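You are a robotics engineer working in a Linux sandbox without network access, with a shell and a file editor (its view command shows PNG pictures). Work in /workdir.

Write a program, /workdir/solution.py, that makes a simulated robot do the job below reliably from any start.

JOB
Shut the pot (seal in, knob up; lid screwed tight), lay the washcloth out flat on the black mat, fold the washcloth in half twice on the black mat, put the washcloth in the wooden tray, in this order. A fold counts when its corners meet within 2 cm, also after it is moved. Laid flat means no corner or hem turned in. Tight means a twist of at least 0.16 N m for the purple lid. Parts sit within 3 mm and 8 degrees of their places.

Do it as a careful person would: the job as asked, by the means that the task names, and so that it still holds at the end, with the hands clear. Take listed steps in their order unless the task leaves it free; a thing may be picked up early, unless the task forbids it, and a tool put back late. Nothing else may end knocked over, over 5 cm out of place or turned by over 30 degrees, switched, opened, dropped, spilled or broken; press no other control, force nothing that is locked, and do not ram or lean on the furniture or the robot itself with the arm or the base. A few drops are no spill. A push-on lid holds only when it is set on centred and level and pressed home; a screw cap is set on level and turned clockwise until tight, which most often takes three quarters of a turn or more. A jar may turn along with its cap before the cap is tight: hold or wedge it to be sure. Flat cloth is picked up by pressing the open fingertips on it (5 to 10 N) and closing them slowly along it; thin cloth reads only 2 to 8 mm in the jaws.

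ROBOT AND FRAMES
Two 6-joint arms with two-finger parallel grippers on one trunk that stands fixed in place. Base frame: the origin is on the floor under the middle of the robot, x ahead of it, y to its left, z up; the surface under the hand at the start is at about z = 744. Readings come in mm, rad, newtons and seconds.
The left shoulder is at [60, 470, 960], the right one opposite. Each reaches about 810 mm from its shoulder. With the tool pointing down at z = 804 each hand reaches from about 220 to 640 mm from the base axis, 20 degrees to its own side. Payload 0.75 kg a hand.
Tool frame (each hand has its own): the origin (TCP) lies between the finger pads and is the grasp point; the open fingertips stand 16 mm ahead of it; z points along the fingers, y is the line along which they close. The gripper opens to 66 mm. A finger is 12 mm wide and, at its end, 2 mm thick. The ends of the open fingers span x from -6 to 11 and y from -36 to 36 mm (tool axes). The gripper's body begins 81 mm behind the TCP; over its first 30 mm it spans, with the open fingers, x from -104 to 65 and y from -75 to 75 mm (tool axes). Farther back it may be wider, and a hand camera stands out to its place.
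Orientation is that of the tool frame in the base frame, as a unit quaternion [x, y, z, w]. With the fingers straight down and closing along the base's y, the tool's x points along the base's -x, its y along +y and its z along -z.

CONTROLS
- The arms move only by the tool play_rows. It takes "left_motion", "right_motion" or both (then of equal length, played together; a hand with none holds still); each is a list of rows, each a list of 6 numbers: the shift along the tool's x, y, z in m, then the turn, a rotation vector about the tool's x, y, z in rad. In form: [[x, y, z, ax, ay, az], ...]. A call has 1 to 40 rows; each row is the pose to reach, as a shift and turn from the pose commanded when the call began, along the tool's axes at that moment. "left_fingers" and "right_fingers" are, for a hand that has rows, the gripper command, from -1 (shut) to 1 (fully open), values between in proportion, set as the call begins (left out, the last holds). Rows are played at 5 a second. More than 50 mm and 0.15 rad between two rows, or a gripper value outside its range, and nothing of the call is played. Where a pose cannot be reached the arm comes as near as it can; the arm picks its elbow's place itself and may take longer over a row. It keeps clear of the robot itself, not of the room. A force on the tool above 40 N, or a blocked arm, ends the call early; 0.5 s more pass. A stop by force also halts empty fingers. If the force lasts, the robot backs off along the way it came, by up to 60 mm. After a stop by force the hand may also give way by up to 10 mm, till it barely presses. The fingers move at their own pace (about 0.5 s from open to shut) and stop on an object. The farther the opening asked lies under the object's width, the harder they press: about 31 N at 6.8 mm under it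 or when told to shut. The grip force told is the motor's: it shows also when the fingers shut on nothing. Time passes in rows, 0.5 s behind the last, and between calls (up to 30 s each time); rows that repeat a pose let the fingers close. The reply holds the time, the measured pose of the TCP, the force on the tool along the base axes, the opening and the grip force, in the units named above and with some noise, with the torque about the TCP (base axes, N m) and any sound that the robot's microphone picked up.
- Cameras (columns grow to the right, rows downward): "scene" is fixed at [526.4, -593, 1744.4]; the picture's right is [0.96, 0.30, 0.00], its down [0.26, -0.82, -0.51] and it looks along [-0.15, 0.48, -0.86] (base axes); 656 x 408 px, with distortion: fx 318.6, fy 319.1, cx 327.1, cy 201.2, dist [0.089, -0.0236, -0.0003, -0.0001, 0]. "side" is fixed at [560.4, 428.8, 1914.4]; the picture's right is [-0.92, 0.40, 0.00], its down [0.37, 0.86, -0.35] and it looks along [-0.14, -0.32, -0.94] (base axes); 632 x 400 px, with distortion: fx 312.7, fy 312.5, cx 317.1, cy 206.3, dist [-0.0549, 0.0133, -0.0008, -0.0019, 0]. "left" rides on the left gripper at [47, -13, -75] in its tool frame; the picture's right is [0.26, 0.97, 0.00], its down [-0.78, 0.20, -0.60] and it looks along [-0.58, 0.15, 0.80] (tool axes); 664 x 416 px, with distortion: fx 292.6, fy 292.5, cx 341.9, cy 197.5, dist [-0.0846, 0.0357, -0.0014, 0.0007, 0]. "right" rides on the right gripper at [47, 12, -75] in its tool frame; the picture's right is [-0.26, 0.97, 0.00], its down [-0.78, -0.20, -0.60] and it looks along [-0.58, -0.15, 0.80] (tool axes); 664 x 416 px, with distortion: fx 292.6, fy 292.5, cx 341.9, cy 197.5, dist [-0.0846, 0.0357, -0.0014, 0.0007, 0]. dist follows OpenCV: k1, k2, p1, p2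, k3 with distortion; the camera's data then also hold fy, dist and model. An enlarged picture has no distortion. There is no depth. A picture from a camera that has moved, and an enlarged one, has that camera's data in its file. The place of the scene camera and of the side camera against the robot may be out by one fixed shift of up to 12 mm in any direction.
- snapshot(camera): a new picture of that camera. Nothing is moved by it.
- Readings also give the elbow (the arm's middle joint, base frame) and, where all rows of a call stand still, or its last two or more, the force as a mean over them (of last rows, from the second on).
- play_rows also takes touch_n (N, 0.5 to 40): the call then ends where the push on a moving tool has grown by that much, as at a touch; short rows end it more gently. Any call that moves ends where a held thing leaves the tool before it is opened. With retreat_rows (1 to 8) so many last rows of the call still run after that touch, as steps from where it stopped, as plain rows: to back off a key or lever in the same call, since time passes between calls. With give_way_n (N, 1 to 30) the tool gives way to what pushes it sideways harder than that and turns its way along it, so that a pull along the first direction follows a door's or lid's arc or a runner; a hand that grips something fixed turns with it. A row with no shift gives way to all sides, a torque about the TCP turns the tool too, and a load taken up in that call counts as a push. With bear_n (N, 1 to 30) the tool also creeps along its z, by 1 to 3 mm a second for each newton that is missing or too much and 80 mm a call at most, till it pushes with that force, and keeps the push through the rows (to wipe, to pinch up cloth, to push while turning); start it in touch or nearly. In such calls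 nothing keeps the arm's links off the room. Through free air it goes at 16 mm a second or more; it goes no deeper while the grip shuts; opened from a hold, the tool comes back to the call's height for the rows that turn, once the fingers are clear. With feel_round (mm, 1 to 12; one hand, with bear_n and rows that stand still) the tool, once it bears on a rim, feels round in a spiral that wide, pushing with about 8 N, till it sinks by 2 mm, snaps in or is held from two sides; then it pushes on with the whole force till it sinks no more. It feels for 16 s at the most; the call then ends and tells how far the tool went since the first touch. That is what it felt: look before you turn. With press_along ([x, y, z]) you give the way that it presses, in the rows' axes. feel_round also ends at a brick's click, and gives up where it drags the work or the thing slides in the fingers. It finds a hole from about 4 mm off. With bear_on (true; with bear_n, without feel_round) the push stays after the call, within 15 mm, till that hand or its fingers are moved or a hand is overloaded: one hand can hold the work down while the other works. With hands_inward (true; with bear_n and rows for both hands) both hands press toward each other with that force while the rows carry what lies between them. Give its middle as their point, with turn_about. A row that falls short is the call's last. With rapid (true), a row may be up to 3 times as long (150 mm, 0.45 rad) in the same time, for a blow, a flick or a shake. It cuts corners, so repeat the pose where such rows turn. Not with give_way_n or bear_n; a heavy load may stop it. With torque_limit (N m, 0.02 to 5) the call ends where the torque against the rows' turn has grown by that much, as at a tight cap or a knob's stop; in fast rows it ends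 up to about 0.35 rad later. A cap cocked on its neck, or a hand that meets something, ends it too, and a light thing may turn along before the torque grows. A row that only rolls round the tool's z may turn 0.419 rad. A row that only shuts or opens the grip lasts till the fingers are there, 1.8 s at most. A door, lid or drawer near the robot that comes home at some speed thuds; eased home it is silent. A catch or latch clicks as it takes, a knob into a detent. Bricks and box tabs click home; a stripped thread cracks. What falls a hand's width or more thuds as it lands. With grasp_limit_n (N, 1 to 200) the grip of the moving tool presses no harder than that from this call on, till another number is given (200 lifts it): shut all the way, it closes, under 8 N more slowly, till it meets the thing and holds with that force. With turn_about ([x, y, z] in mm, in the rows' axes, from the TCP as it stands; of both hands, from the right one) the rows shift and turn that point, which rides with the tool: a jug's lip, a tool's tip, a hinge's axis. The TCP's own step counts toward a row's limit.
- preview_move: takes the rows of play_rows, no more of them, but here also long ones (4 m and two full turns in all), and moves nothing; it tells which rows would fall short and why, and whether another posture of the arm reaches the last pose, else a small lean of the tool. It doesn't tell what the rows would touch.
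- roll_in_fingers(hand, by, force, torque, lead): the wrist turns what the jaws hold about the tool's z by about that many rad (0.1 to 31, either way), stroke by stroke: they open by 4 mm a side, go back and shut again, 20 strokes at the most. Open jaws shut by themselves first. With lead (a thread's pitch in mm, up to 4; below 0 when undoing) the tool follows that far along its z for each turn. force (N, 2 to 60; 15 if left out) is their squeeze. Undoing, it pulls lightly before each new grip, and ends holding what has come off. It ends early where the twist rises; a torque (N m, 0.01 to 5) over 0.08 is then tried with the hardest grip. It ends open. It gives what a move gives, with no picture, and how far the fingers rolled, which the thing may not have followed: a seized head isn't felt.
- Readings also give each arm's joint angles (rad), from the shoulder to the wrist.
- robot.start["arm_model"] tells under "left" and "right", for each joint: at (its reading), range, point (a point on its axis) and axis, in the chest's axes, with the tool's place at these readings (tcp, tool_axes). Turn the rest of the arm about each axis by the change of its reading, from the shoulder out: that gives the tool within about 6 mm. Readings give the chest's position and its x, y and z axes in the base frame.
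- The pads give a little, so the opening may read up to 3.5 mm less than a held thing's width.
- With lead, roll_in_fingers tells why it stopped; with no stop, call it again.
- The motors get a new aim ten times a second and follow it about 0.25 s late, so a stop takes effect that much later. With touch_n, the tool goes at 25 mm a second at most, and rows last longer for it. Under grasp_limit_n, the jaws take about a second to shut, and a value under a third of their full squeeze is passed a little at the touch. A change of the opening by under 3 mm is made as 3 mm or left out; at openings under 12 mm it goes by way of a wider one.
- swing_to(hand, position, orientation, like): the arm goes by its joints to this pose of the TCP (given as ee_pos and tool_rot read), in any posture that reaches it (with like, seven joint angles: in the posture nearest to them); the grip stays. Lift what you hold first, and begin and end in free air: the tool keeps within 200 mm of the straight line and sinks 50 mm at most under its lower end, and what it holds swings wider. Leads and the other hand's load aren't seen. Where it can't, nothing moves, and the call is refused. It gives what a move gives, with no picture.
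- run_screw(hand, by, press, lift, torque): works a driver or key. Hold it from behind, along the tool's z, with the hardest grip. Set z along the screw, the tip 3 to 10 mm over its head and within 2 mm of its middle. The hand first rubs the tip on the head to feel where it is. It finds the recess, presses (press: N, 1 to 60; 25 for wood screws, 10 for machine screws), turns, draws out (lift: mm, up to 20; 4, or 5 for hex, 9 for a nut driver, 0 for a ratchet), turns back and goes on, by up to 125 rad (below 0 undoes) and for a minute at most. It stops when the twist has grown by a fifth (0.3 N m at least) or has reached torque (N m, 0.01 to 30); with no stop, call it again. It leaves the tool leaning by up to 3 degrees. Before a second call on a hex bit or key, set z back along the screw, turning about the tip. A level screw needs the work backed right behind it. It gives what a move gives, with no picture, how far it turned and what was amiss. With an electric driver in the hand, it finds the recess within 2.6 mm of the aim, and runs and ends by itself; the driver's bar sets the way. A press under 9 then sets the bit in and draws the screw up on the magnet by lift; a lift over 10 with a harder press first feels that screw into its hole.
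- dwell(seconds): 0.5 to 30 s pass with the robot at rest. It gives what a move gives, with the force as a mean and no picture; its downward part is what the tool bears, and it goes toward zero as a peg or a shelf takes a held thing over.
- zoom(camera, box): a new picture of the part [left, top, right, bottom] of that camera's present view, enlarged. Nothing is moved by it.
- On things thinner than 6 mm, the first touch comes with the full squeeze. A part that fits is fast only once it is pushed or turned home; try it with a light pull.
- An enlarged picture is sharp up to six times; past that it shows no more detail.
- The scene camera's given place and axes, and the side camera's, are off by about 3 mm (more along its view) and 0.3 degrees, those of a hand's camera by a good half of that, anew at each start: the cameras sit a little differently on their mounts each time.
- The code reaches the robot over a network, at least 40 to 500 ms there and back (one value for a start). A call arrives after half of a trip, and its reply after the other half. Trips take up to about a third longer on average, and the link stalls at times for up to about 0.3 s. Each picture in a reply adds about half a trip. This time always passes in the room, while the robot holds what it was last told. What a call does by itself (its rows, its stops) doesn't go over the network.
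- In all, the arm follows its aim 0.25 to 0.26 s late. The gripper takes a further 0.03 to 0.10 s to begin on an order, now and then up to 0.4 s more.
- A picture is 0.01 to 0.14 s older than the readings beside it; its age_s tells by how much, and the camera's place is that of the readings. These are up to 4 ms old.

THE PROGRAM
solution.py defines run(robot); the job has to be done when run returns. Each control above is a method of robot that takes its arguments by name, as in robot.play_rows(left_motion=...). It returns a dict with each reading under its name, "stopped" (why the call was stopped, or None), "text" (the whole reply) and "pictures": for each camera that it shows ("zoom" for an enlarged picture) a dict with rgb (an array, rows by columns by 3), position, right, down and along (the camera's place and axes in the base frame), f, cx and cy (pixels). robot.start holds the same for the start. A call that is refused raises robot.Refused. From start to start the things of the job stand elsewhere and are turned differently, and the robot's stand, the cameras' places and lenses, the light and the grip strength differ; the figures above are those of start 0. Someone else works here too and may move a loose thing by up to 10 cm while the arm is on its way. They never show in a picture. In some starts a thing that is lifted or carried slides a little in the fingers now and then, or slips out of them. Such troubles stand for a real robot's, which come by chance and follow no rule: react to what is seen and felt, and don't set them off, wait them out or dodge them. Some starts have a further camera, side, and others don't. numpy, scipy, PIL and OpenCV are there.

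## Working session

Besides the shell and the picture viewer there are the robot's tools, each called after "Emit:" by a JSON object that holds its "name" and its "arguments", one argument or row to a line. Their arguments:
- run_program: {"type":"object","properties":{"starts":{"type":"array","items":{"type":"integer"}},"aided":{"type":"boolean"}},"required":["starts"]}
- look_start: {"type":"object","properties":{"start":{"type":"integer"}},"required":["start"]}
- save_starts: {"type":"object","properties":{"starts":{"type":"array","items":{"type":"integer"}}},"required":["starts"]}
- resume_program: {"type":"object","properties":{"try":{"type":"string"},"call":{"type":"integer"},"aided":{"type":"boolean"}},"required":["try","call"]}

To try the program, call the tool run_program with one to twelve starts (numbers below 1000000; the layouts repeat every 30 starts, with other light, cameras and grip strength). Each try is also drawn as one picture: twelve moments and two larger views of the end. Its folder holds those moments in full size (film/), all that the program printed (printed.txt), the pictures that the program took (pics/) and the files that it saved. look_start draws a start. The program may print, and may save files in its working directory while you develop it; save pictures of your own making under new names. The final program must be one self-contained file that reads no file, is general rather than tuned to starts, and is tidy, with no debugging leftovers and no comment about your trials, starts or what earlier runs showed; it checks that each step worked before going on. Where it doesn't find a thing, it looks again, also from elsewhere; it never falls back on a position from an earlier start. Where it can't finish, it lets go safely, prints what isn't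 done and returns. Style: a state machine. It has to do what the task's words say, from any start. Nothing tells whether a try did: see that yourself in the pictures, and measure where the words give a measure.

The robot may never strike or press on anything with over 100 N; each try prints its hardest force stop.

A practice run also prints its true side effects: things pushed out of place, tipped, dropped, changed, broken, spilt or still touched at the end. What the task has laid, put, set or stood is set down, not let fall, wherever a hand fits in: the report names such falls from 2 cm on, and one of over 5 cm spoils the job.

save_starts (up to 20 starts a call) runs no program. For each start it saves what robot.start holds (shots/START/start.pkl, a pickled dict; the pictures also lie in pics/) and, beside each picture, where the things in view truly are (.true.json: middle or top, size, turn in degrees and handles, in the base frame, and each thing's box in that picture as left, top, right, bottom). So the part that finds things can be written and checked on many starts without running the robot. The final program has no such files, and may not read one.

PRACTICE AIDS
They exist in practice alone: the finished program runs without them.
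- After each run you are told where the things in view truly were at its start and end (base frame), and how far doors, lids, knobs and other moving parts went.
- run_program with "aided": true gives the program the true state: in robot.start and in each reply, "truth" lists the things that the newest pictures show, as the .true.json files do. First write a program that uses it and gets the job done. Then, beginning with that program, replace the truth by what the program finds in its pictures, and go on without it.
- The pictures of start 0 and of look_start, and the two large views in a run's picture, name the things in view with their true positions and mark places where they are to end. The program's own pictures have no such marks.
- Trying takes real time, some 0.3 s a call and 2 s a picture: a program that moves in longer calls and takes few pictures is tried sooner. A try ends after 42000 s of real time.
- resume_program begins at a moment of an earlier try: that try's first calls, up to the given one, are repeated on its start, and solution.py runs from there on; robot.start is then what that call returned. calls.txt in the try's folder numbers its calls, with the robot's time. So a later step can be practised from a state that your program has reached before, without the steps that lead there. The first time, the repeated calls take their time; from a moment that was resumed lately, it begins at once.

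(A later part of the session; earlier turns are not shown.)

View /workdir/runs/258_start1013/film.png

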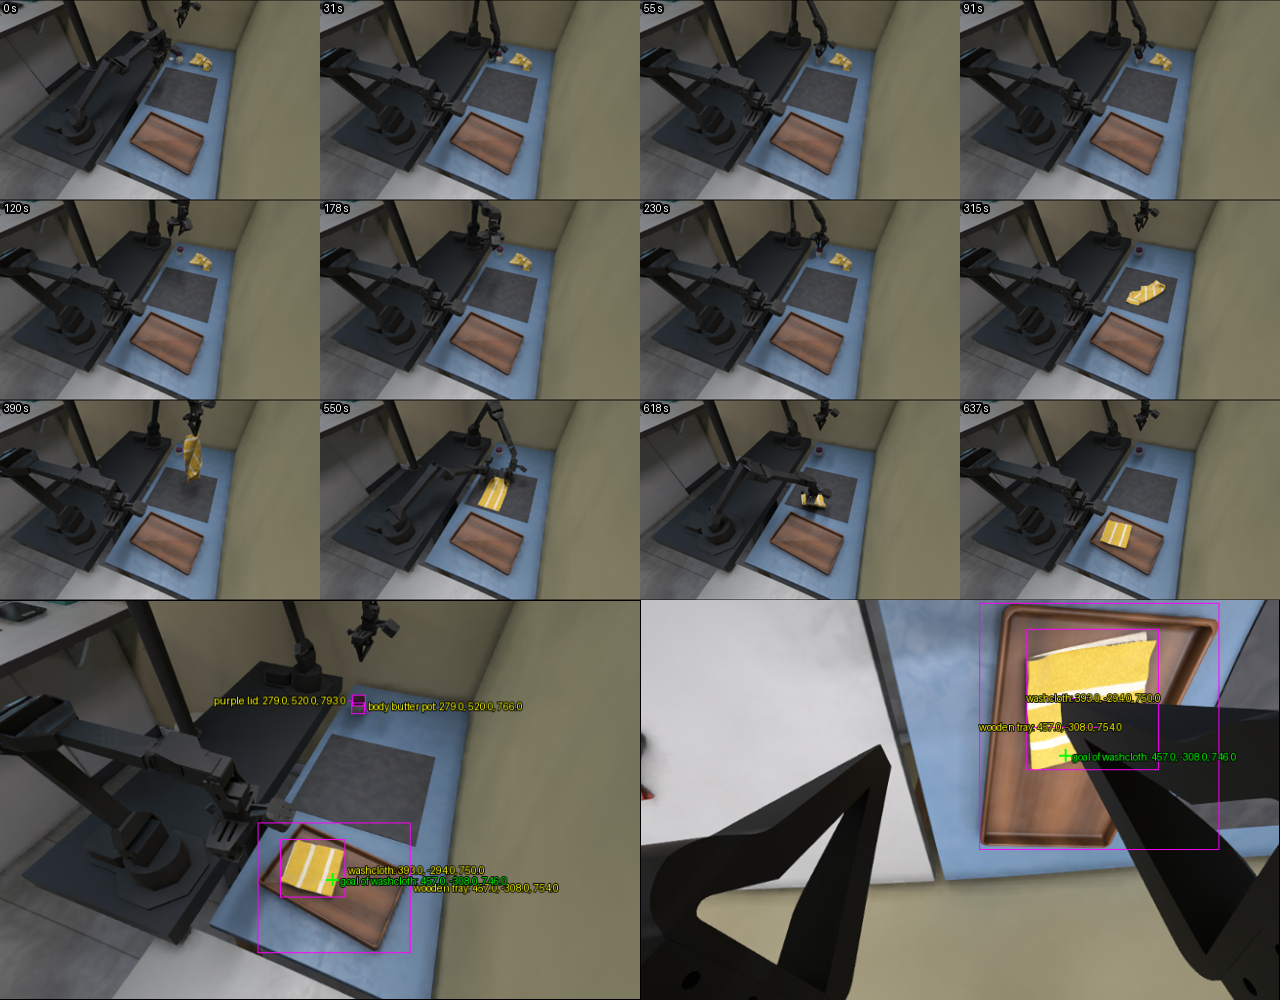

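View /workdir/runs/258_start1023/film.png

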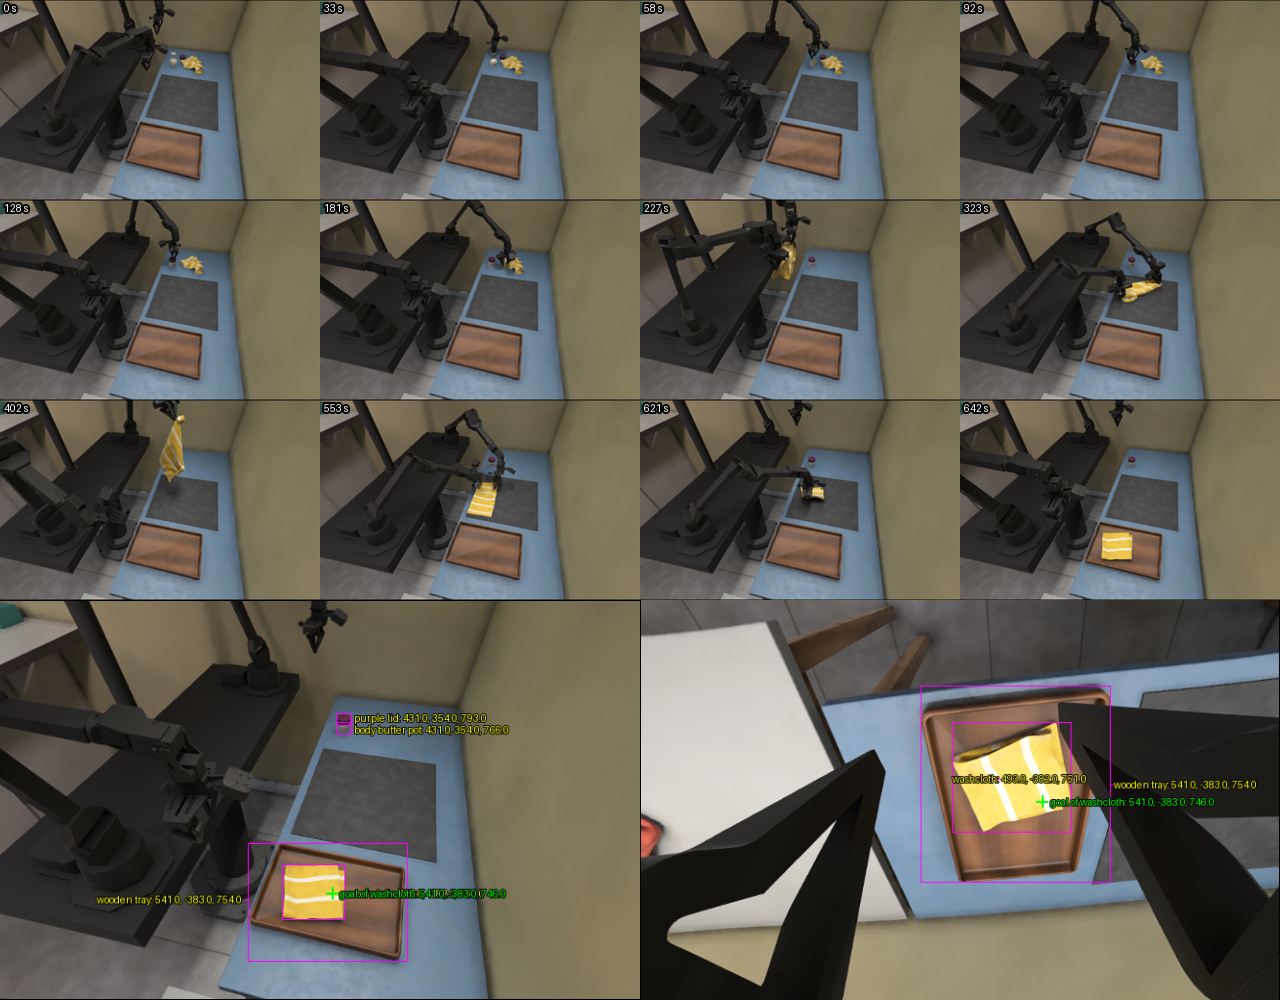

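```bash
cd /workdir && for s in 1013 1022 1023 1017; do ls runs/258_start$s/pics | grep png | tail -12 | tr '\n' ' '; echo; done; cat src/60_clothview.py
```

```text
358_zoom.png 360_zoom.png 362_scene.png 364_right.png 368_zoom.png 375_scene.png 377_scene.png 383_zoom.png 384_zoom.png 385_zoom.png 386_scene.png 388_right.png 
411_zoom.png 413_zoom.png 415_scene.png 417_right.png 421_zoom.png 428_scene.png 430_scene.png 436_zoom.png 437_zoom.png 438_zoom.png 439_scene.png 441_right.png 
353_zoom.png 355_zoom.png 357_scene.png 359_right.png 363_zoom.png 370_scene.png 372_scene.png 378_zoom.png 379_zoom.png 380_zoom.png 381_scene.png 383_right.png 
940_zoom.png 954_zoom.png 956_zoom.png 964_zoom.png 965_zoom.png 966_zoom.png 968_zoom.png 970_scene.png 972_right.png 976_zoom.png 984_zoom.png 992_zoom.png 
CLOTH_SIDE = 296.0
CLOTH_THICKNESS = 1.5
CLOTH_Z = MAT_Z + CLOTH_THICKNESS
FIRST_STRIPE = 30.0
# The score from which on a bend of the outline is a corner of the hem.
TRUE_CORNER = 0.45
# The flaw from which on a corner's tip stands up, and from which on it is turned in.
RAISED_TIP, TURNED_TIP = 10.5, 12.5


def yellowness(colour):
    return -0.5 * colour[..., 0] + 2 * colour[..., 1]


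def cloth_masks(colour, step):
    """Where a plan shows cloth, and where it shows the cloth's white stripes."""
    blue, green, light = np.nan_to_num(colour).transpose(2, 0, 1)
    yellow = np.uint8((yellowness(colour) > 0.62) & (green > 0.11) & (light > -1.25))
    yellow = cv2.morphologyEx(yellow, cv2.MORPH_OPEN, disc(2 / step))
    total, weight = (cv2.GaussianBlur(np.float32(image), (0, 0), 6 / step) for image in (light * yellow, yellow))
    shaded = (np.abs(blue + 0.53) < 0.1) & (green > -0.02) & (light > total / (weight + 1e-6) - 0.3)
    white = ((light > -0.05) & (blue < -0.2) & ~is_wood(colour)) | shaded
    white &= cv2.dilate(yellow, disc(12 / step)) > 0
    cloth = cv2.morphologyEx(yellow | white, cv2.MORPH_CLOSE, disc(7 / step))
    return cv2.morphologyEx(cloth, cv2.MORPH_OPEN, disc(2 / step)) > 0, (cloth > 0) & (yellow == 0)


def fit_line(points):
    """A point on the line, its direction from the first point to the last, and the largest miss."""
    middle = points.mean(axis=0)
    direction = np.linalg.svd(points - middle)[2][0]
    direction = direction * np.sign(direction @ (points[-1] - points[0]) + 1e-9)
    return middle, direction, np.abs((points - middle) @ across(direction)).max()


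def crossing(a, along_a, b, along_b):
    return a + along_a * ((b - a) @ across(along_b)) / (along_a @ across(along_b) + 1e-9)


class Spot:
    """A place on a straight stretch of the cloth's rim, and the way into the cloth from there."""

    def __init__(self, place, inward):
        self.place, self.inward = place, inward

    @staticmethod
    def between(first, second):
        """The middle of the side that runs anticlockwise from one corner to the other."""
        return Spot((first.place + second.place) / 2, across(unit(second.place - first.place)))

    def seen_in(self, view):
        """This spot, shifted in or out to where the rim lies in another view; None if that is not there."""
        offsets = view.outline[view.clear] - self.place
        depths = (offsets @ self.inward)[np.abs(offsets @ across(self.inward)) < 45]
        depths = depths[np.abs(depths) < 22]
        return Spot(self.place + np.median(depths) * self.inward, self.inward) if len(depths) > 8 else None


class Edge(Spot):
    """A place on the cloth's outline."""

    def __init__(self, view, index):
        super().__init__(view.along(index, 0), across(unit(view.along(index, 16) - view.along(index, -16))))

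    def seen_in(self, view):
        """The same edge in another view; None if it is not there."""
        distances = np.linalg.norm(view.outline - self.place, axis=1)
        edges = (Edge(view, index) for index in np.argsort(distances) if view.clear[index] and distances[index] < 22)
        return next((edge for edge in edges if edge.inward @ self.inward > 0.7), None)


class Corner:
    """A sharp bend of the cloth's outline.

    Its score tells how much it is like a flat corner of the hem, striped which leg the stripes run along,
    and gap how much of its tip is missing."""

    def __init__(self, view, index, span=np.arange(6, 35, 2)):
        lines = [fit_line(view.along(index, way * span)) for way in (1, -1)]
        self.view, self.index = view, index
        self.legs = np.array([line[1] for line in lines])
        self.angle = np.arccos(np.clip(self.legs[0] @ self.legs[1], -1, 1))
        self.inward = unit(self.legs.sum(axis=0))
        self.place = crossing(*lines[0][:2], *lines[1][:2])
        self.gap = float(np.linalg.norm(view.outline - self.place, axis=1).min())
        if self.gap > 25:
            self.place, self.gap = view.outline[index], 25.0
        self.hems = [view.straight_run(index, way) for way in (1, -1)]
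        square = abs(self.angle - np.pi / 2) < 0.35 and max(line[2] for line in lines) < 4
        patterns = [self.pattern(view, *legs) for legs in (self.legs, self.legs[::-1])]
        self.score = max(patterns) if square else 0.0
        self.striped = int(np.argmax(patterns))

    def seen_in(self, view):
        """The nearest corner like this one in another view, a true one if there is any; None if the cloth is gone."""
        for corners in (view.true_corners, view.corners):
            near = [c for c in corners if length(c.place - self.place) < 32 and c.inward @ self.inward > 0.6]
            if near:
                return min(near, key=lambda corner: length(corner.place - self.place))
        return self if np.linalg.norm(view.outline - self.place, axis=1).min() < 12 else None

    @property
    def tip(self):
        """The spot to scoop it by, across its very end."""
        return Spot(self.place + (self.gap - 6) * (6 < self.gap < 25) * self.inward, self.inward)

    def leg_along(self, way):
        return int(np.argmax(self.legs @ way))

    def beside(self, leg, distance=22.0):
        """The spot on one of its hems, this far from the tip."""
        normal = across(self.legs[leg])
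        return Spot(self.place + distance * self.legs[leg], normal * np.sign(normal @ self.inward))

    def pattern(self, view, along, other):
        """The share of a stripe along one hem that is white, less the share of white beside it."""
        def white(offsets):
            places = self.place + np.arange(6, 43, 4)[:, None, None] * along + np.array(offsets)[:, None] * other
            return view.at(view.stripes, places).mean()

        return max(white(stripe + np.array([-2, 0, 2])) - 2 * white(stripe + np.array([-21, -17, -13, 13, 17]))
                   for stripe in FIRST_STRIPE + np.array([-3, 0, 3]))


class SheetCorner(Corner):
    """The corner that lies farthest in a direction, from the hems' course beside it."""

    def __init__(self, view, direction):
        super().__init__(view, int(np.argmax(view.outline @ direction)), np.arange(16, 71, 2))

    def seen_in(self, view):
        """This corner, shifted to where its hems lie in another view; None if the cloth is gone."""
        offsets, normals, misses = view.outline[view.clear] - self.place, across(self.legs), []
        for leg, normal in zip(self.legs, normals):
            beside = (offsets @ normal)[(np.abs(offsets @ leg - 32) < 16) & (np.abs(offsets @ normal) < 14)]
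            if len(beside) < 5:
                return self if np.linalg.norm(view.outline - self.place, axis=1).min() < 15 else None
            misses.append(np.median(beside))
        shifted = copy(self)
        shifted.place = self.place + np.linalg.lstsq(normals, misses, rcond=0.3)[0]
        return shifted


class ClothView:
    """The cloth as pictures show it from above: what all of them have as cloth at height z."""

    def __init__(self, plan, pictures, z=CLOTH_Z):
        self.plan = plan
        quiet, _DEV['nodump'] = _DEV.get('nodump'), True  # DEV
        self.parts = [ClothView(plan, [picture], z) for picture in pictures] if len(pictures) > 1 else []
        _DEV['nodump'] = quiet  # DEV
        seen = np.array([plan.draw(picture, z, picture.hidden) < 0.5 for picture in pictures])
        masks, stripes = np.swapaxes([cloth_masks(plan.draw(picture, z), plan.step) for picture in pictures], 0, 1)
        self.stripes = ((stripes & seen).sum(axis=0) / np.maximum(seen.sum(axis=0), 1)).astype(np.float32)
        self.unseen = cv2.dilate((~seen.any(axis=0)).astype(np.float32), disc(4 / plan.step))
        mask = (masks & seen).any(axis=0) & (masks | ~seen).all(axis=0)
        contours = cv2.findContours(mask.astype(np.uint8), cv2.RETR_EXTERNAL, cv2.CHAIN_APPROX_NONE)[0]
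        contour = max(contours, key=cv2.contourArea, default=None)
        self.area = 0.0 if contour is None else cv2.contourArea(contour) * plan.step ** 2
        self.found = self.area > 1200
        self.corners = []
        if self.found:
            self.mask = cv2.drawContours(np.zeros(plan.shape, np.uint8), [contour], -1, 1, -1) > 0
            self.middle = plan.xy[self.mask].mean(axis=0)
            self.trace(plan.place(contour[:, 0]))
            self.corners = [Corner(self, index) for index in self.bends()]
        if not quiet: dump_view(self, pictures, seen, z)  # DEV

    def trace(self, points):
        """The outline, a point every 2 mm, anticlockwise."""
        if (across(points - self.middle) * (np.roll(points, -1, axis=0) - points)).sum() < 0:
            points = points[::-1]
        points = np.mean([np.roll(points, k, axis=0) for k in range(-1, 2)], axis=0)
        run = np.r_[0, np.cumsum(np.linalg.norm(np.diff(points, axis=0, append=points[:1]), axis=1))]
        marks = np.arange(0, run[-1], 2.0)
        self.outline = np.column_stack([np.interp(marks, run[:-1], c, period=run[-1]) for c in points.T])
        self.clear = self.at(self.unseen, self.outline[None])[0] < 0.5

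    def at(self, image, places):
        cells = self.plan.cell(places).astype(np.float32)
        return cv2.remap(image, cells[..., 0], cells[..., 1], cv2.INTER_LINEAR, borderMode=cv2.BORDER_REPLICATE)

    def along(self, index, distance):
        return self.outline[(index + np.round(np.asarray(distance) / 2).astype(int)) % len(self.outline)]

    def bends(self):
        """Where the outline is in clear view and turns outwards most sharply."""
        ahead = unit(np.roll(self.outline, -10, axis=0) - self.outline)
        behind = unit(self.outline - np.roll(self.outline, 10, axis=0))
        bend = np.arctan2((across(behind) * ahead).sum(axis=1), (behind * ahead).sum(axis=1))
        near = range(-10, 11)
        sharpest = bend >= np.max([np.roll(bend, k) for k in near], axis=0)
        return np.flatnonzero(sharpest & (bend > 0.8) & np.all([np.roll(self.clear, k) for k in near], axis=0))

    def straight_run(self, index, way):
        """How far the outline runs on from a corner without a kink."""
        for distance in range(24, int(CLOTH_SIDE), 6):
            first, last = (self.along(index, way * np.array([start, start + 16])) for start in (8, distance))
            if (unit(first[1] - first[0]) @ unit(last[1] - last[0]) < 0.9
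                    or not self.clear[(index + way * (distance + 16) // 2) % len(self.clear)]):
                break
        return distance + 6

    def flaw(self, corner, reach):
        """How far a corner is from lying flat and sharp.

        That is by how much its tip falls short of where its hems, taken over this reach, would meet,
        plus by how much it is too broad on either side."""
        hems = [fit_line(self.along(corner.index, way * np.arange(44, reach, 2))) for way in (1, -1)]
        offsets, inward = self.outline - crossing(*hems[0][:2], *hems[1][:2]), unit(hems[0][1] + hems[1][1])
        depths = offsets @ inward
        return depths.min() + np.ptp(offsets[depths < depths.min() + 8] @ across(inward)) / 2 - 8

    def top_tip(self, corner):
        """The tip of a folded cloth's top layer, from where its first stripe ends. corner's axes point outwards."""
        run, found = np.arange(-90.0, 35.0), []
        for (along, out), nearest in zip((corner.axes, corner.axes[::-1]), (-6, 24)):
            for slope in np.arange(-0.42, 0.43, 0.03):
                way, side = unit(along + slope * out), unit(out - slope * along)
                lines = corner.centre + np.arange(nearest - 68, nearest)[:, None, None] * side + run[:, None] * way
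                white = self.at(self.stripes, lines)
                shares = np.convolve(white[:, run < -25].mean(axis=1), np.bartlett(13), "same")
                best = np.argmax(shares)
                end = lines[best, np.argmax(np.cumsum(white[best] - 0.6))]
                found.append((shares[best], end + (FIRST_STRIPE - 4) * side))
        return max(found, key=lambda tip: tip[0])[1]

    @property
    def true_corners(self):
        """The corners of the hem that show in this view or in one of its pictures, the clearest first."""
        found = []
        for corner in sorted(chain(self.corners, *(part.corners for part in self.parts)), key=lambda c: -c.score):
            if corner.score > TRUE_CORNER and all(length(corner.place - other.place) > 20 for other in found):
                found.append(corner)
        return found

    def likely_corners(self, direction):
        """All that may be a corner: true corners, other bends, and the outline's far end in this direction."""
        return self.true_corners + self.corners + [SheetCorner(self, direction)]


class Sheet:
    """The outline taken as a four-sided sheet: its corners anticlockwise from the far left, its sides and its fill."""

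    def __init__(self, view):
        angle = wrap(np.radians(cv2.minAreaRect(view.outline.astype(np.float32))[2]), np.pi / 2)
        self.corners = [SheetCorner(view, heading(angle + (2 * k + 1) * np.pi / 4)) for k in range(4)]
        self.far_left, self.near_left, self.near_right, self.far_right = self.corners
        self.places = np.array([corner.place for corner in self.corners])
        self.middle, self.turn = self.places.mean(axis=0), angle
        self.sides = np.linalg.norm(self.places - np.roll(self.places, -1, axis=0), axis=1)
        self.fill = view.area / max(cv2.contourArea(self.places.astype(np.float32)), 1.0)
        self.gaps = np.array([corner.gap for corner in self.corners])
        self.shown, self.share = view.clear.mean(), view.area / CLOTH_SIDE ** 2
        self.flaws = {corner: view.flaw(corner, np.clip(self.sides.min() - 18, 100, 200)) for corner in self.corners}
        self.far_flaw = max(self.flaws[self.far_left], self.flaws[self.far_right])
        # The near corners count a little less: the folds will lie on them.
        self.flaw = max(self.far_flaw, self.flaws[self.near_left] - 3, self.flaws[self.near_right] - 3)
        log("sheet", self.middle, "sides", self.sides, "fill %.3f" % self.fill, "gaps", self.gaps, "share %.3f" % self.share, "flaws", np.array(list(self.flaws.values())).round(), "turn", np.degrees(angle))  # DEV

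    def measures(self, depth, width, under, over, gap):
        """Whether it is a full rectangle of this depth and width, give or take."""
        misses = self.sides - [depth, width, depth, width]
        return bool(((-under < misses) & (misses < over) & (self.gaps < gap)).all()
                    and 0.93 < self.fill < 1.05 and self.shown > 0.85)


def hanging_length(picture, tip):
    """How far the cloth hangs down from tip; 0 if it does not."""
    step = 2.0
    sideways = at_height(across(unit((tip - picture.pose.p)[:2])), 0.0)
    drops, offsets = np.arange(0, tip[2] - MAT_Z, step), np.arange(-200, 201, step)
    pixels = picture.project(tip - drops[:, None, None] * UP + offsets[:, None] * sideways)
    cloth = cloth_masks(picture.sample(pixels), step)[0]
    labels = cv2.connectedComponents(cloth.astype(np.uint8))[1]
    below = labels[(drops > 20) & (drops < 120)][:, np.abs(offsets) < 50]
    dump('hang', picture.sample(pixels, picture.rgb.astype(np.float32)) * (0.6 + 0.4 * cloth[..., None]))  # DEV
    if (below > 0).mean() < 0.15:
        return 0.0
    return float(drops[(labels == np.bincount(below[below > 0]).argmax()).any(axis=1)].max())
```

```bash
cd /workdir && ls tools; sed -n 1,80p tools/qlib.py; sed -n 1,60p tools/qdata.py; cat src/20_picture.py | head -120
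```

```text
a1.sh
a2.sh
allc.py
at.py
br.py
calfit.py
calfit2.py
calfit3.py
cam.py
camerr.py
cs.py
dd.py
ed.py
ends.py
f1.py
f2.py
f3.py
fg1.py
fg2.py
fh1.py
fl.py
flatev.py
flatev2.py
flatset.py
flow.py
ft1.py
ft2.py
ft3.py
ft4.py
ft5.py
ft6.py
ft7.py
ft8.py
hs.py
hy.py
hy2.py
lastview.py
lays.py
lays.sh
lid1.py
lint.py
llib.py
looks.py
miss.py
mont.py
nb1.py
nb2.py
nb3.py
nearc.py
off.py
pics.py
potsum.sh
qdata.py
qlib.py
qs.py
rng.sh
spread.py
st.py
st10.py
st11.py
st2.py
st3.py
st4.py
st5.py
st6.py
st7.py
st8.py
st9.py
stack.py
summ.py
t2.py
t_mask.py
t_tray.py
tdata.py
tips.py
tslip.py
tview.py
x.sh
exec(open("/workdir/tools/off.py").read())
log=lambda *a:None
def pic(r):
    p=Picture(dict(rgb=cv2.imdecode(r['rgb'],1),position=r['pose'][0],right=r['pose'][1][:,0],down=r['pose'][1][:,1],along=r['pose'][1][:,2],f=r['focal'][0],fy=r['focal'][1],cx=r['centre'][0],cy=r['centre'][1],dist=r['distortion']),r['table_colour'])
    p.camera=r['camera']; p.hidden=np.zeros(p.rgb.shape[:2],np.float32) if r['hidden'] is None else cv2.imdecode(r['hidden'],0).astype(np.float32); return p
Q=pickle.load(open('/workdir/viz/t.pkl','rb'))
_DEV['nodump']=True
def sheet_of(q):
    c=q['c'][:,:2].mean(0); z=TRAY_FLOOR_Z+4 if q['tray'] else CLOTH_Z
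    v=ClothView(Plan(c-70,150,1.0),[pic(r) for r in q['views']],z); return v,Sheet(v)
def spread(c): return np.linalg.norm(c[:,None]-c,axis=2).max()
# collects the views of quartered cloths -> viz/q.pkl
exec(open("/workdir/tools/off.py").read())
import re,sys,os
out=pickle.load(open('/tmp/q.pkl','rb')) if os.path.exists('/tmp/q.pkl') else {}
for d in sorted(sum((glob.glob('/workdir/runs/%s*'%a) for a in sys.argv[1:]),[])):
    L=[l for l in open(d+'/log.txt') if 'CORNER' in l]
    if not L or not os.path.exists(d+'/pics.pkl'): continue
    P=pickle.load(open(d+'/pics.pkl','rb'))
    for l in L:
        ns=eval(re.search(r'CORNER (\[.*?\])',l)[1]); z=float(l.split()[-1]); k=len(ns)
        first=ns[0]-1-(k+1)
        views=[P[n] for n in range(first,first+k+1)]
        m=[x for x in open(d+'/log.txt') if x.startswith('[%d '%(ns[0]-1)) and 'REL' in x][0]
        g=lambda p:np.array(eval(re.search(' '+p+r' (\S+)',m)[1]),float)
        BR,BL=g('BR'),g('BL')
        out[d.split('/')[-1].replace('start','')+'@%d'%ns[0]]=dict(views=views,close=[P[n] for n in ns],tray=k==1,c=np.array([BR,BR+g('TR-BR'),BL+g('TL-BL'),BL]))
pickle.dump(out,open('/tmp/q.pkl','wb')); print(len(out),sum(o['tray'] for o in out.values()))
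class Picture:
    """A camera picture. Its colours are (blue, green, light) log ratios to the table's."""

    def __init__(self, data, table_colour=None):
        self.rgb = np.asarray(data["rgb"])
        self.pose = Pose(data["position"], np.column_stack([data[k] for k in ("right", "down", "along")]))
        self.focal = np.array([data["f"], data.get("fy", data["f"])], float)
        self.centre = np.array([data["cx"], data["cy"]], float)
        self.distortion = np.array(data.get("dist", np.zeros(5)), float)
        self.size = np.array(self.rgb.shape[1::-1])
        smooth = cv2.GaussianBlur(self.rgb.astype(np.float32), (0, 0), 0.8) + 3
        red, green, blue = np.log(smooth).transpose(2, 0, 1)
        colour = np.dstack([blue - red, green - (red + blue) / 2, np.log(smooth.mean(axis=2))])
        if table_colour is None:
            lit = colour[colour[..., 2] > np.log(45)]
            table_colour = np.median(lit[lit[:, 0] > np.percentile(lit[:, 0], 98) - 0.15], axis=0)
        self.table_colour = table_colour
        self.colour = (colour - table_colour).astype(np.float32)
        self.hidden = np.zeros(self.rgb.shape[:2], np.float32)

    def project(self, points, pose=None):
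        """Pixels of base-frame points; far outside the picture for those out of view."""
        pose = pose or self.pose
        local = (np.asarray(points, float) - pose.p) @ pose.R
        depth = np.maximum(local[..., 2], 1e-3)
        x, y = np.clip(local[..., 0] / depth, -2, 2), np.clip(local[..., 1] / depth, -2, 2)
        k1, k2, p1, p2, k3 = self.distortion
        r2 = x * x + y * y
        gain = np.maximum(1 + r2 * (k1 + r2 * (k2 + r2 * k3)), 0.7)
        bent = np.stack([x * gain + 2 * p1 * x * y + p2 * (r2 + 2 * x * x),
                         y * gain + 2 * p2 * x * y + p1 * (r2 + 2 * y * y)], axis=-1)
        return self.centre + self.focal * bent

    def rays(self, pixels):
        pixels = np.asarray(pixels, float)
        bent = ((pixels - self.centre) / self.focal).reshape(-1, 1, 2)
        straight = cv2.undistortPoints(bent, np.eye(3), self.distortion).reshape(pixels.shape)
        return unit(at_height(straight, 1.0) @ self.pose.R.T)

    def holds(self, pixels, margin=0):
        return ((pixels >= margin) & (pixels <= self.size - 1 - margin)).all(axis=-1)

    def sample(self, pixels, image=None):
        """Colours at a two-dimensional array of pixels; NaN outside the picture."""
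        image = self.colour if image is None else image
        pixels = np.asarray(pixels, np.float32)
        return cv2.remap(image, pixels[..., 0], pixels[..., 1], cv2.INTER_LINEAR, borderValue=(np.nan,) * 4)


class Plan:
    """A level grid on which pictures are laid out as seen from above."""

    def __init__(self, centre, half, step):
        half = np.broadcast_to(half, 2)
        self.corner = np.asarray(centre, float)[:2] + half
        self.step = float(step)
        self.shape = tuple(np.round(2 * half / step).astype(int) + 1)
        rows, columns = np.indices(self.shape)
        self.xy = self.place(np.dstack([columns, rows]))

    def place(self, cells):
        return self.corner - self.step * np.asarray(cells, float)[..., ::-1]

    def cell(self, xy):
        return ((self.corner - np.asarray(xy, float)[..., :2]) / self.step)[..., ::-1]

    def draw(self, picture, z, image=None):
        return picture.sample(picture.project(at_height(self.xy, z)), image)


def disc(radius):
    size = 2 * int(round(radius)) + 1
    return cv2.getStructuringElement(cv2.MORPH_ELLIPSE, (size, size))


def is_table(colour):
    return (colour[..., 0] > -0.15) & (colour[..., 1] > -0.15) & (colour[..., 2] > -0.9)


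def is_mat(colour):
    return (np.abs(colour[..., 0] + 0.34) < 0.15) & (np.abs(colour[..., 2] + 0.45) < 0.5)


class Rectangle:
    """A level frame: a middle and a turn."""

    def __init__(self, centre, yaw=0.0):
        self.centre = np.asarray(centre, float)
        self.yaw = float(yaw)
        self.axes = np.array([heading(yaw), across(heading(yaw))])

    def place(self, local):
        return self.centre + np.asarray(local, float) @ self.axes

    def local(self, xy):
        return (np.asarray(xy, float)[..., :2] - self.centre) @ self.axes.T


class Mat(Rectangle):
    def holds(self, xy, margin=0.0):
        return bool((np.abs(self.local(xy)) < MAT_HALF - margin).all())

    def outline(self, per_side=40):
        """Points along the edge and the outward direction at each."""
        along = np.linspace(-0.96, 0.96, per_side)[:, None]
        normals = np.array([[1.0, 0], [-1, 0], [0, 1], [0, -1]])
        points = np.concatenate([(n + along * across(n)) * MAT_HALF for n in normals])
        return self.place(points), np.repeat(normals, per_side, axis=0) @ self.axes

    def match_edge(self, picture, reach):
        """Outline points that show as a step from mat to table within reach pixels."""
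        points, outward = self.outline()
        facing = ((picture.pose.p[:2] - points) * outward).sum(axis=1) > 0
        points = at_height(points, np.where(facing, TABLE_Z, MAT_Z))
        pixels = picture.project(points)
        normals = across(unit(picture.project(points + at_height(across(outward), 0.0)) - pixels))
        outside = picture.project(points + at_height(outward, 0.0))
        normals *= np.sign(((outside - pixels) * normals).sum(axis=1))[:, None]
        offsets = np.arange(-reach - 4, reach + 4.1, 0.5)
        colour = picture.sample(pixels[:, None] + normals[:, None] * offsets[:, None])
```

```bash
cd /workdir && cat tools/off.py | head -40; cat tools/tdata.py; cat tools/tslip.py; ls -la viz/*.pkl /tmp/*.pkl; cat runs/258_start1013/pics/385_zoom.json; cat tools/lastview.py
```

```text
# offline access to the solution's code
import glob, pickle, numpy as np
src=''.join(open(f).read() for f in ['/workdir/src/10_geometry.py','/workdir/src/dev.py']+sorted(glob.glob('/workdir/src/[2-9]*.py')))
exec(compile(src,'sol','exec'))
_DEV['quiet']=True
def start(s): return pickle.load(open(f'/workdir/shots/{s}/start.pkl','rb'))
def runpics(d):
    out={}
    for n,r in pickle.load(open(d+'/pics.pkl','rb')).items():
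        if r['rgb'] is None: continue
        p=Picture(dict(rgb=cv2.imdecode(r['rgb'],1),position=r['pose'][0],right=r['pose'][1][:,0],down=r['pose'][1][:,1],along=r['pose'][1][:,2],f=r['focal'][0],fy=r['focal'][1],cx=r['centre'][0],cy=r['centre'][1],dist=r['distortion']),r['table_colour'])
        p.camera=r['camera']; p.truth=r['truth']; p.number=n
        if r.get('tool'): p.tool=Pose(*r['tool'])
        if r.get('hidden') is not None: p.hidden=cv2.imdecode(r['hidden'],0).astype(np.float32)
        out[n]=p
    return out
# collects the close views of the cloth in the tray -> viz/t.pkl
import re,sys,os,glob,pickle,cv2,numpy as np
out=pickle.load(open('viz/t.pkl','rb')) if os.path.exists('viz/t.pkl') else {}
for d in sorted(sum((glob.glob('/workdir/runs/%s_*'%a) for a in sys.argv[1:]),[])):
    L=open(d+'/log.txt').read().split('\n')
    P=pickle.load(open(d+'/pics.pkl','rb')); fs=sorted((f for f in glob.glob(d+'/pics/*.png') if '/000_' not in f),key=lambda f:int(os.path.basename(f).split('_')[0]))
    if len(fs)!=len(P): print('skip',d,len(fs),len(P)); continue
    F=dict(zip(sorted(P),fs))
    for m in L:
        if 'REL stowed' not in m or 'ALL' not in m: continue
        n=int(m.split()[0][1:])
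        g=lambda p:np.array(eval(re.search(' '+p+r' (\S+)',m)[1]),float)
        BR,BL=g('BR'),g('BL')
        get=lambda k:dict({a:b for a,b in P[k].items() if a!='truth'},rgb=cv2.imencode('.jpg',cv2.imread(F[k])[...,::-1],[1,95])[1])
        out[d.split('/')[-1].replace('start','')+'@%d'%n]=dict(views=[get(n-2),get(n-1)],close=[get(n+1),get(n+2)],tray=True,c=np.array([BR,BR+g('TR-BR'),BL+g('TL-BL'),BL]))
pickle.dump(out,open('viz/t.pkl','wb')); print(len(out))
exec(open('/workdir/tools/qlib.py').read())
np.set_printoptions(precision=0)
F=lambda v:','.join('%3.0f'%x for x in v)
for k,q in sorted(Q.items(),key=lambda kv:-spread(kv[1]['c'])):
    v,sheet=sheet_of(q)
    view=ClothView(Plan(sheet.middle,125,1.0),[pic(q['close'][1])],TRAY_FLOOR_Z+6)
    yaw=bearing(sheet.near_left.place-sheet.near_right.place)-np.pi/2
    corner=Rectangle(view.outline[np.argmax(view.outline@heading(yaw+1.15))],yaw)
    top=view.top_tip(corner); slip=-corner.local(top)
    near=view.outline[np.linalg.norm(view.outline-sheet.far_left.place,axis=1)<36]
    tips=[near[np.argmax(near@heading(yaw+s))] for s in (0.35,np.pi/2-0.35)]
    far=wrap(bearing(sheet.far_left.place-sheet.far_right.place)-yaw-np.pi/2); left=wrap(bearing(sheet.far_left.place-sheet.near_left.place)-yaw)
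    c=(q['c'][:,:2]-q['c'][3,:2])@corner.axes.T
    print(k.ljust(13),'ALL %2.0f'%spread(q['c']),'slip',F(slip),'| true',F(c[np.argmax(c@heading(1.15))]),'BR',F(c[0]),'z %2d'%q['c'][3,2],'| tips %2.0f'%spread(np.array(tips+[top])),'sides',F(sheet.sides-148),'far %3.0f left %3.0f'%(np.degrees(far),np.degrees(left)))
-rw-r--r-- 1 agent agent 30293794 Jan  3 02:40 /tmp/q.pkl
-rw-r--r-- 1 agent agent   548672 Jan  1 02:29 viz/cal0.pkl
-rw-r--r-- 1 agent agent   565776 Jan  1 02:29 viz/cal14.pkl
-rw-r--r-- 1 agent agent   625466 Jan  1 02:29 viz/cal3.pkl
-rw-r--r-- 1 agent agent   529200 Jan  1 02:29 viz/cal8.pkl
-rw-r--r-- 1 agent agent   141770 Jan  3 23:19 viz/f3.pkl
-rw-r--r-- 1 agent agent 12847414 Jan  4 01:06 viz/fs.pkl
-rw-r--r-- 1 agent agent   986643 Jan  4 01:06 viz/ft.pkl
-rw-r--r-- 1 agent agent  3063709 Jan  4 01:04 viz/looks.pkl
-rw-r--r-- 1 agent agent 11171290 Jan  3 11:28 viz/t.pkl
{"position": [200.7, -415.8, 1277.8], "right": [-0.1984, 0.9699, 0.1415], "down": [0.7707, 0.0652, 0.6339], "along": [0.6056, 0.2348, -0.7604], "f": 788.4, "cx": 289.9, "cy": 513.5, "age_s": 0.038}# lastview.py RUN scale start:state ... : first panel of the view that ends each such state
import sys,re,glob
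from PIL import Image, ImageDraw
run,scale=sys.argv[1],float(sys.argv[2]); rows=[]
for a in sys.argv[3:]:
    s,want=a.split(':'); d='/workdir/runs/%s_start%s/'%(run,s); state=''; row=[]
    for l in open(d+'log.txt'):
        m=re.match(r'\[(\d+) \d+s\] (\w+) ?(\w*)',l)
        if not m: continue
        if m[2]=='STATE': state=m[3]
        if m[2]=='sheet' and re.match(want,state):
            f=sorted(x for x in glob.glob(d+'d*view.jpg') if int(x[-12:-9])<=int(m[1]))[-1]
            i=Image.open(f); n=3 if i.width>1.9*i.height or i.width>700 else 2
            i=i.crop((0,0,i.width//n,i.height)); i=i.resize((int(i.width*scale),int(i.height*scale)),Image.LANCZOS); ImageDraw.Draw(i).text((2,0),s+'/'+m[1],fill=(255,255,0)); row.append(i)
    rows+=row
x=y=h=0;pos=[]
for i in rows:
    if x+i.width>1500: x=0;y+=h+2;h=0
    pos.append((x,y));x+=i.width+2;h=max(h,i.height)
M=Image.new('RGB',(max(p[0]+i.width for p,i in zip(pos,rows)),y+h))
for i,p in zip(rows,pos): M.paste(i,p)
M.save('/workdir/viz/a.png')
```

```bash
cd /workdir && python3 - <<'E'
import cv2,glob,numpy as np,os
rows=[]
for s in (1013,1022,1023):
    z=sorted(glob.glob(f'runs/258_start{s}/pics/*_zoom.png'),key=lambda p:int(os.path.basename(p).split('_')[0]))
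    ims=[]
    for p in (z[-9],z[-8],z[-7],z[-1]):
        im=cv2.imread(p); k=440/max(im.shape[:2]); im=cv2.resize(im,None,fx=k,fy=k); c=np.zeros((440,440,3),np.uint8); c[:im.shape[0],:im.shape[1]]=im[:440,:440]
        cv2.putText(c,f'{s} '+os.path.basename(p),(4,16),0,0.5,(0,0,255),1); ims.append(c)
    rows.append(np.hstack(ims))
cv2.imwrite('viz/e1.png',np.vstack(rows))
E
```

```text
(no output)
```

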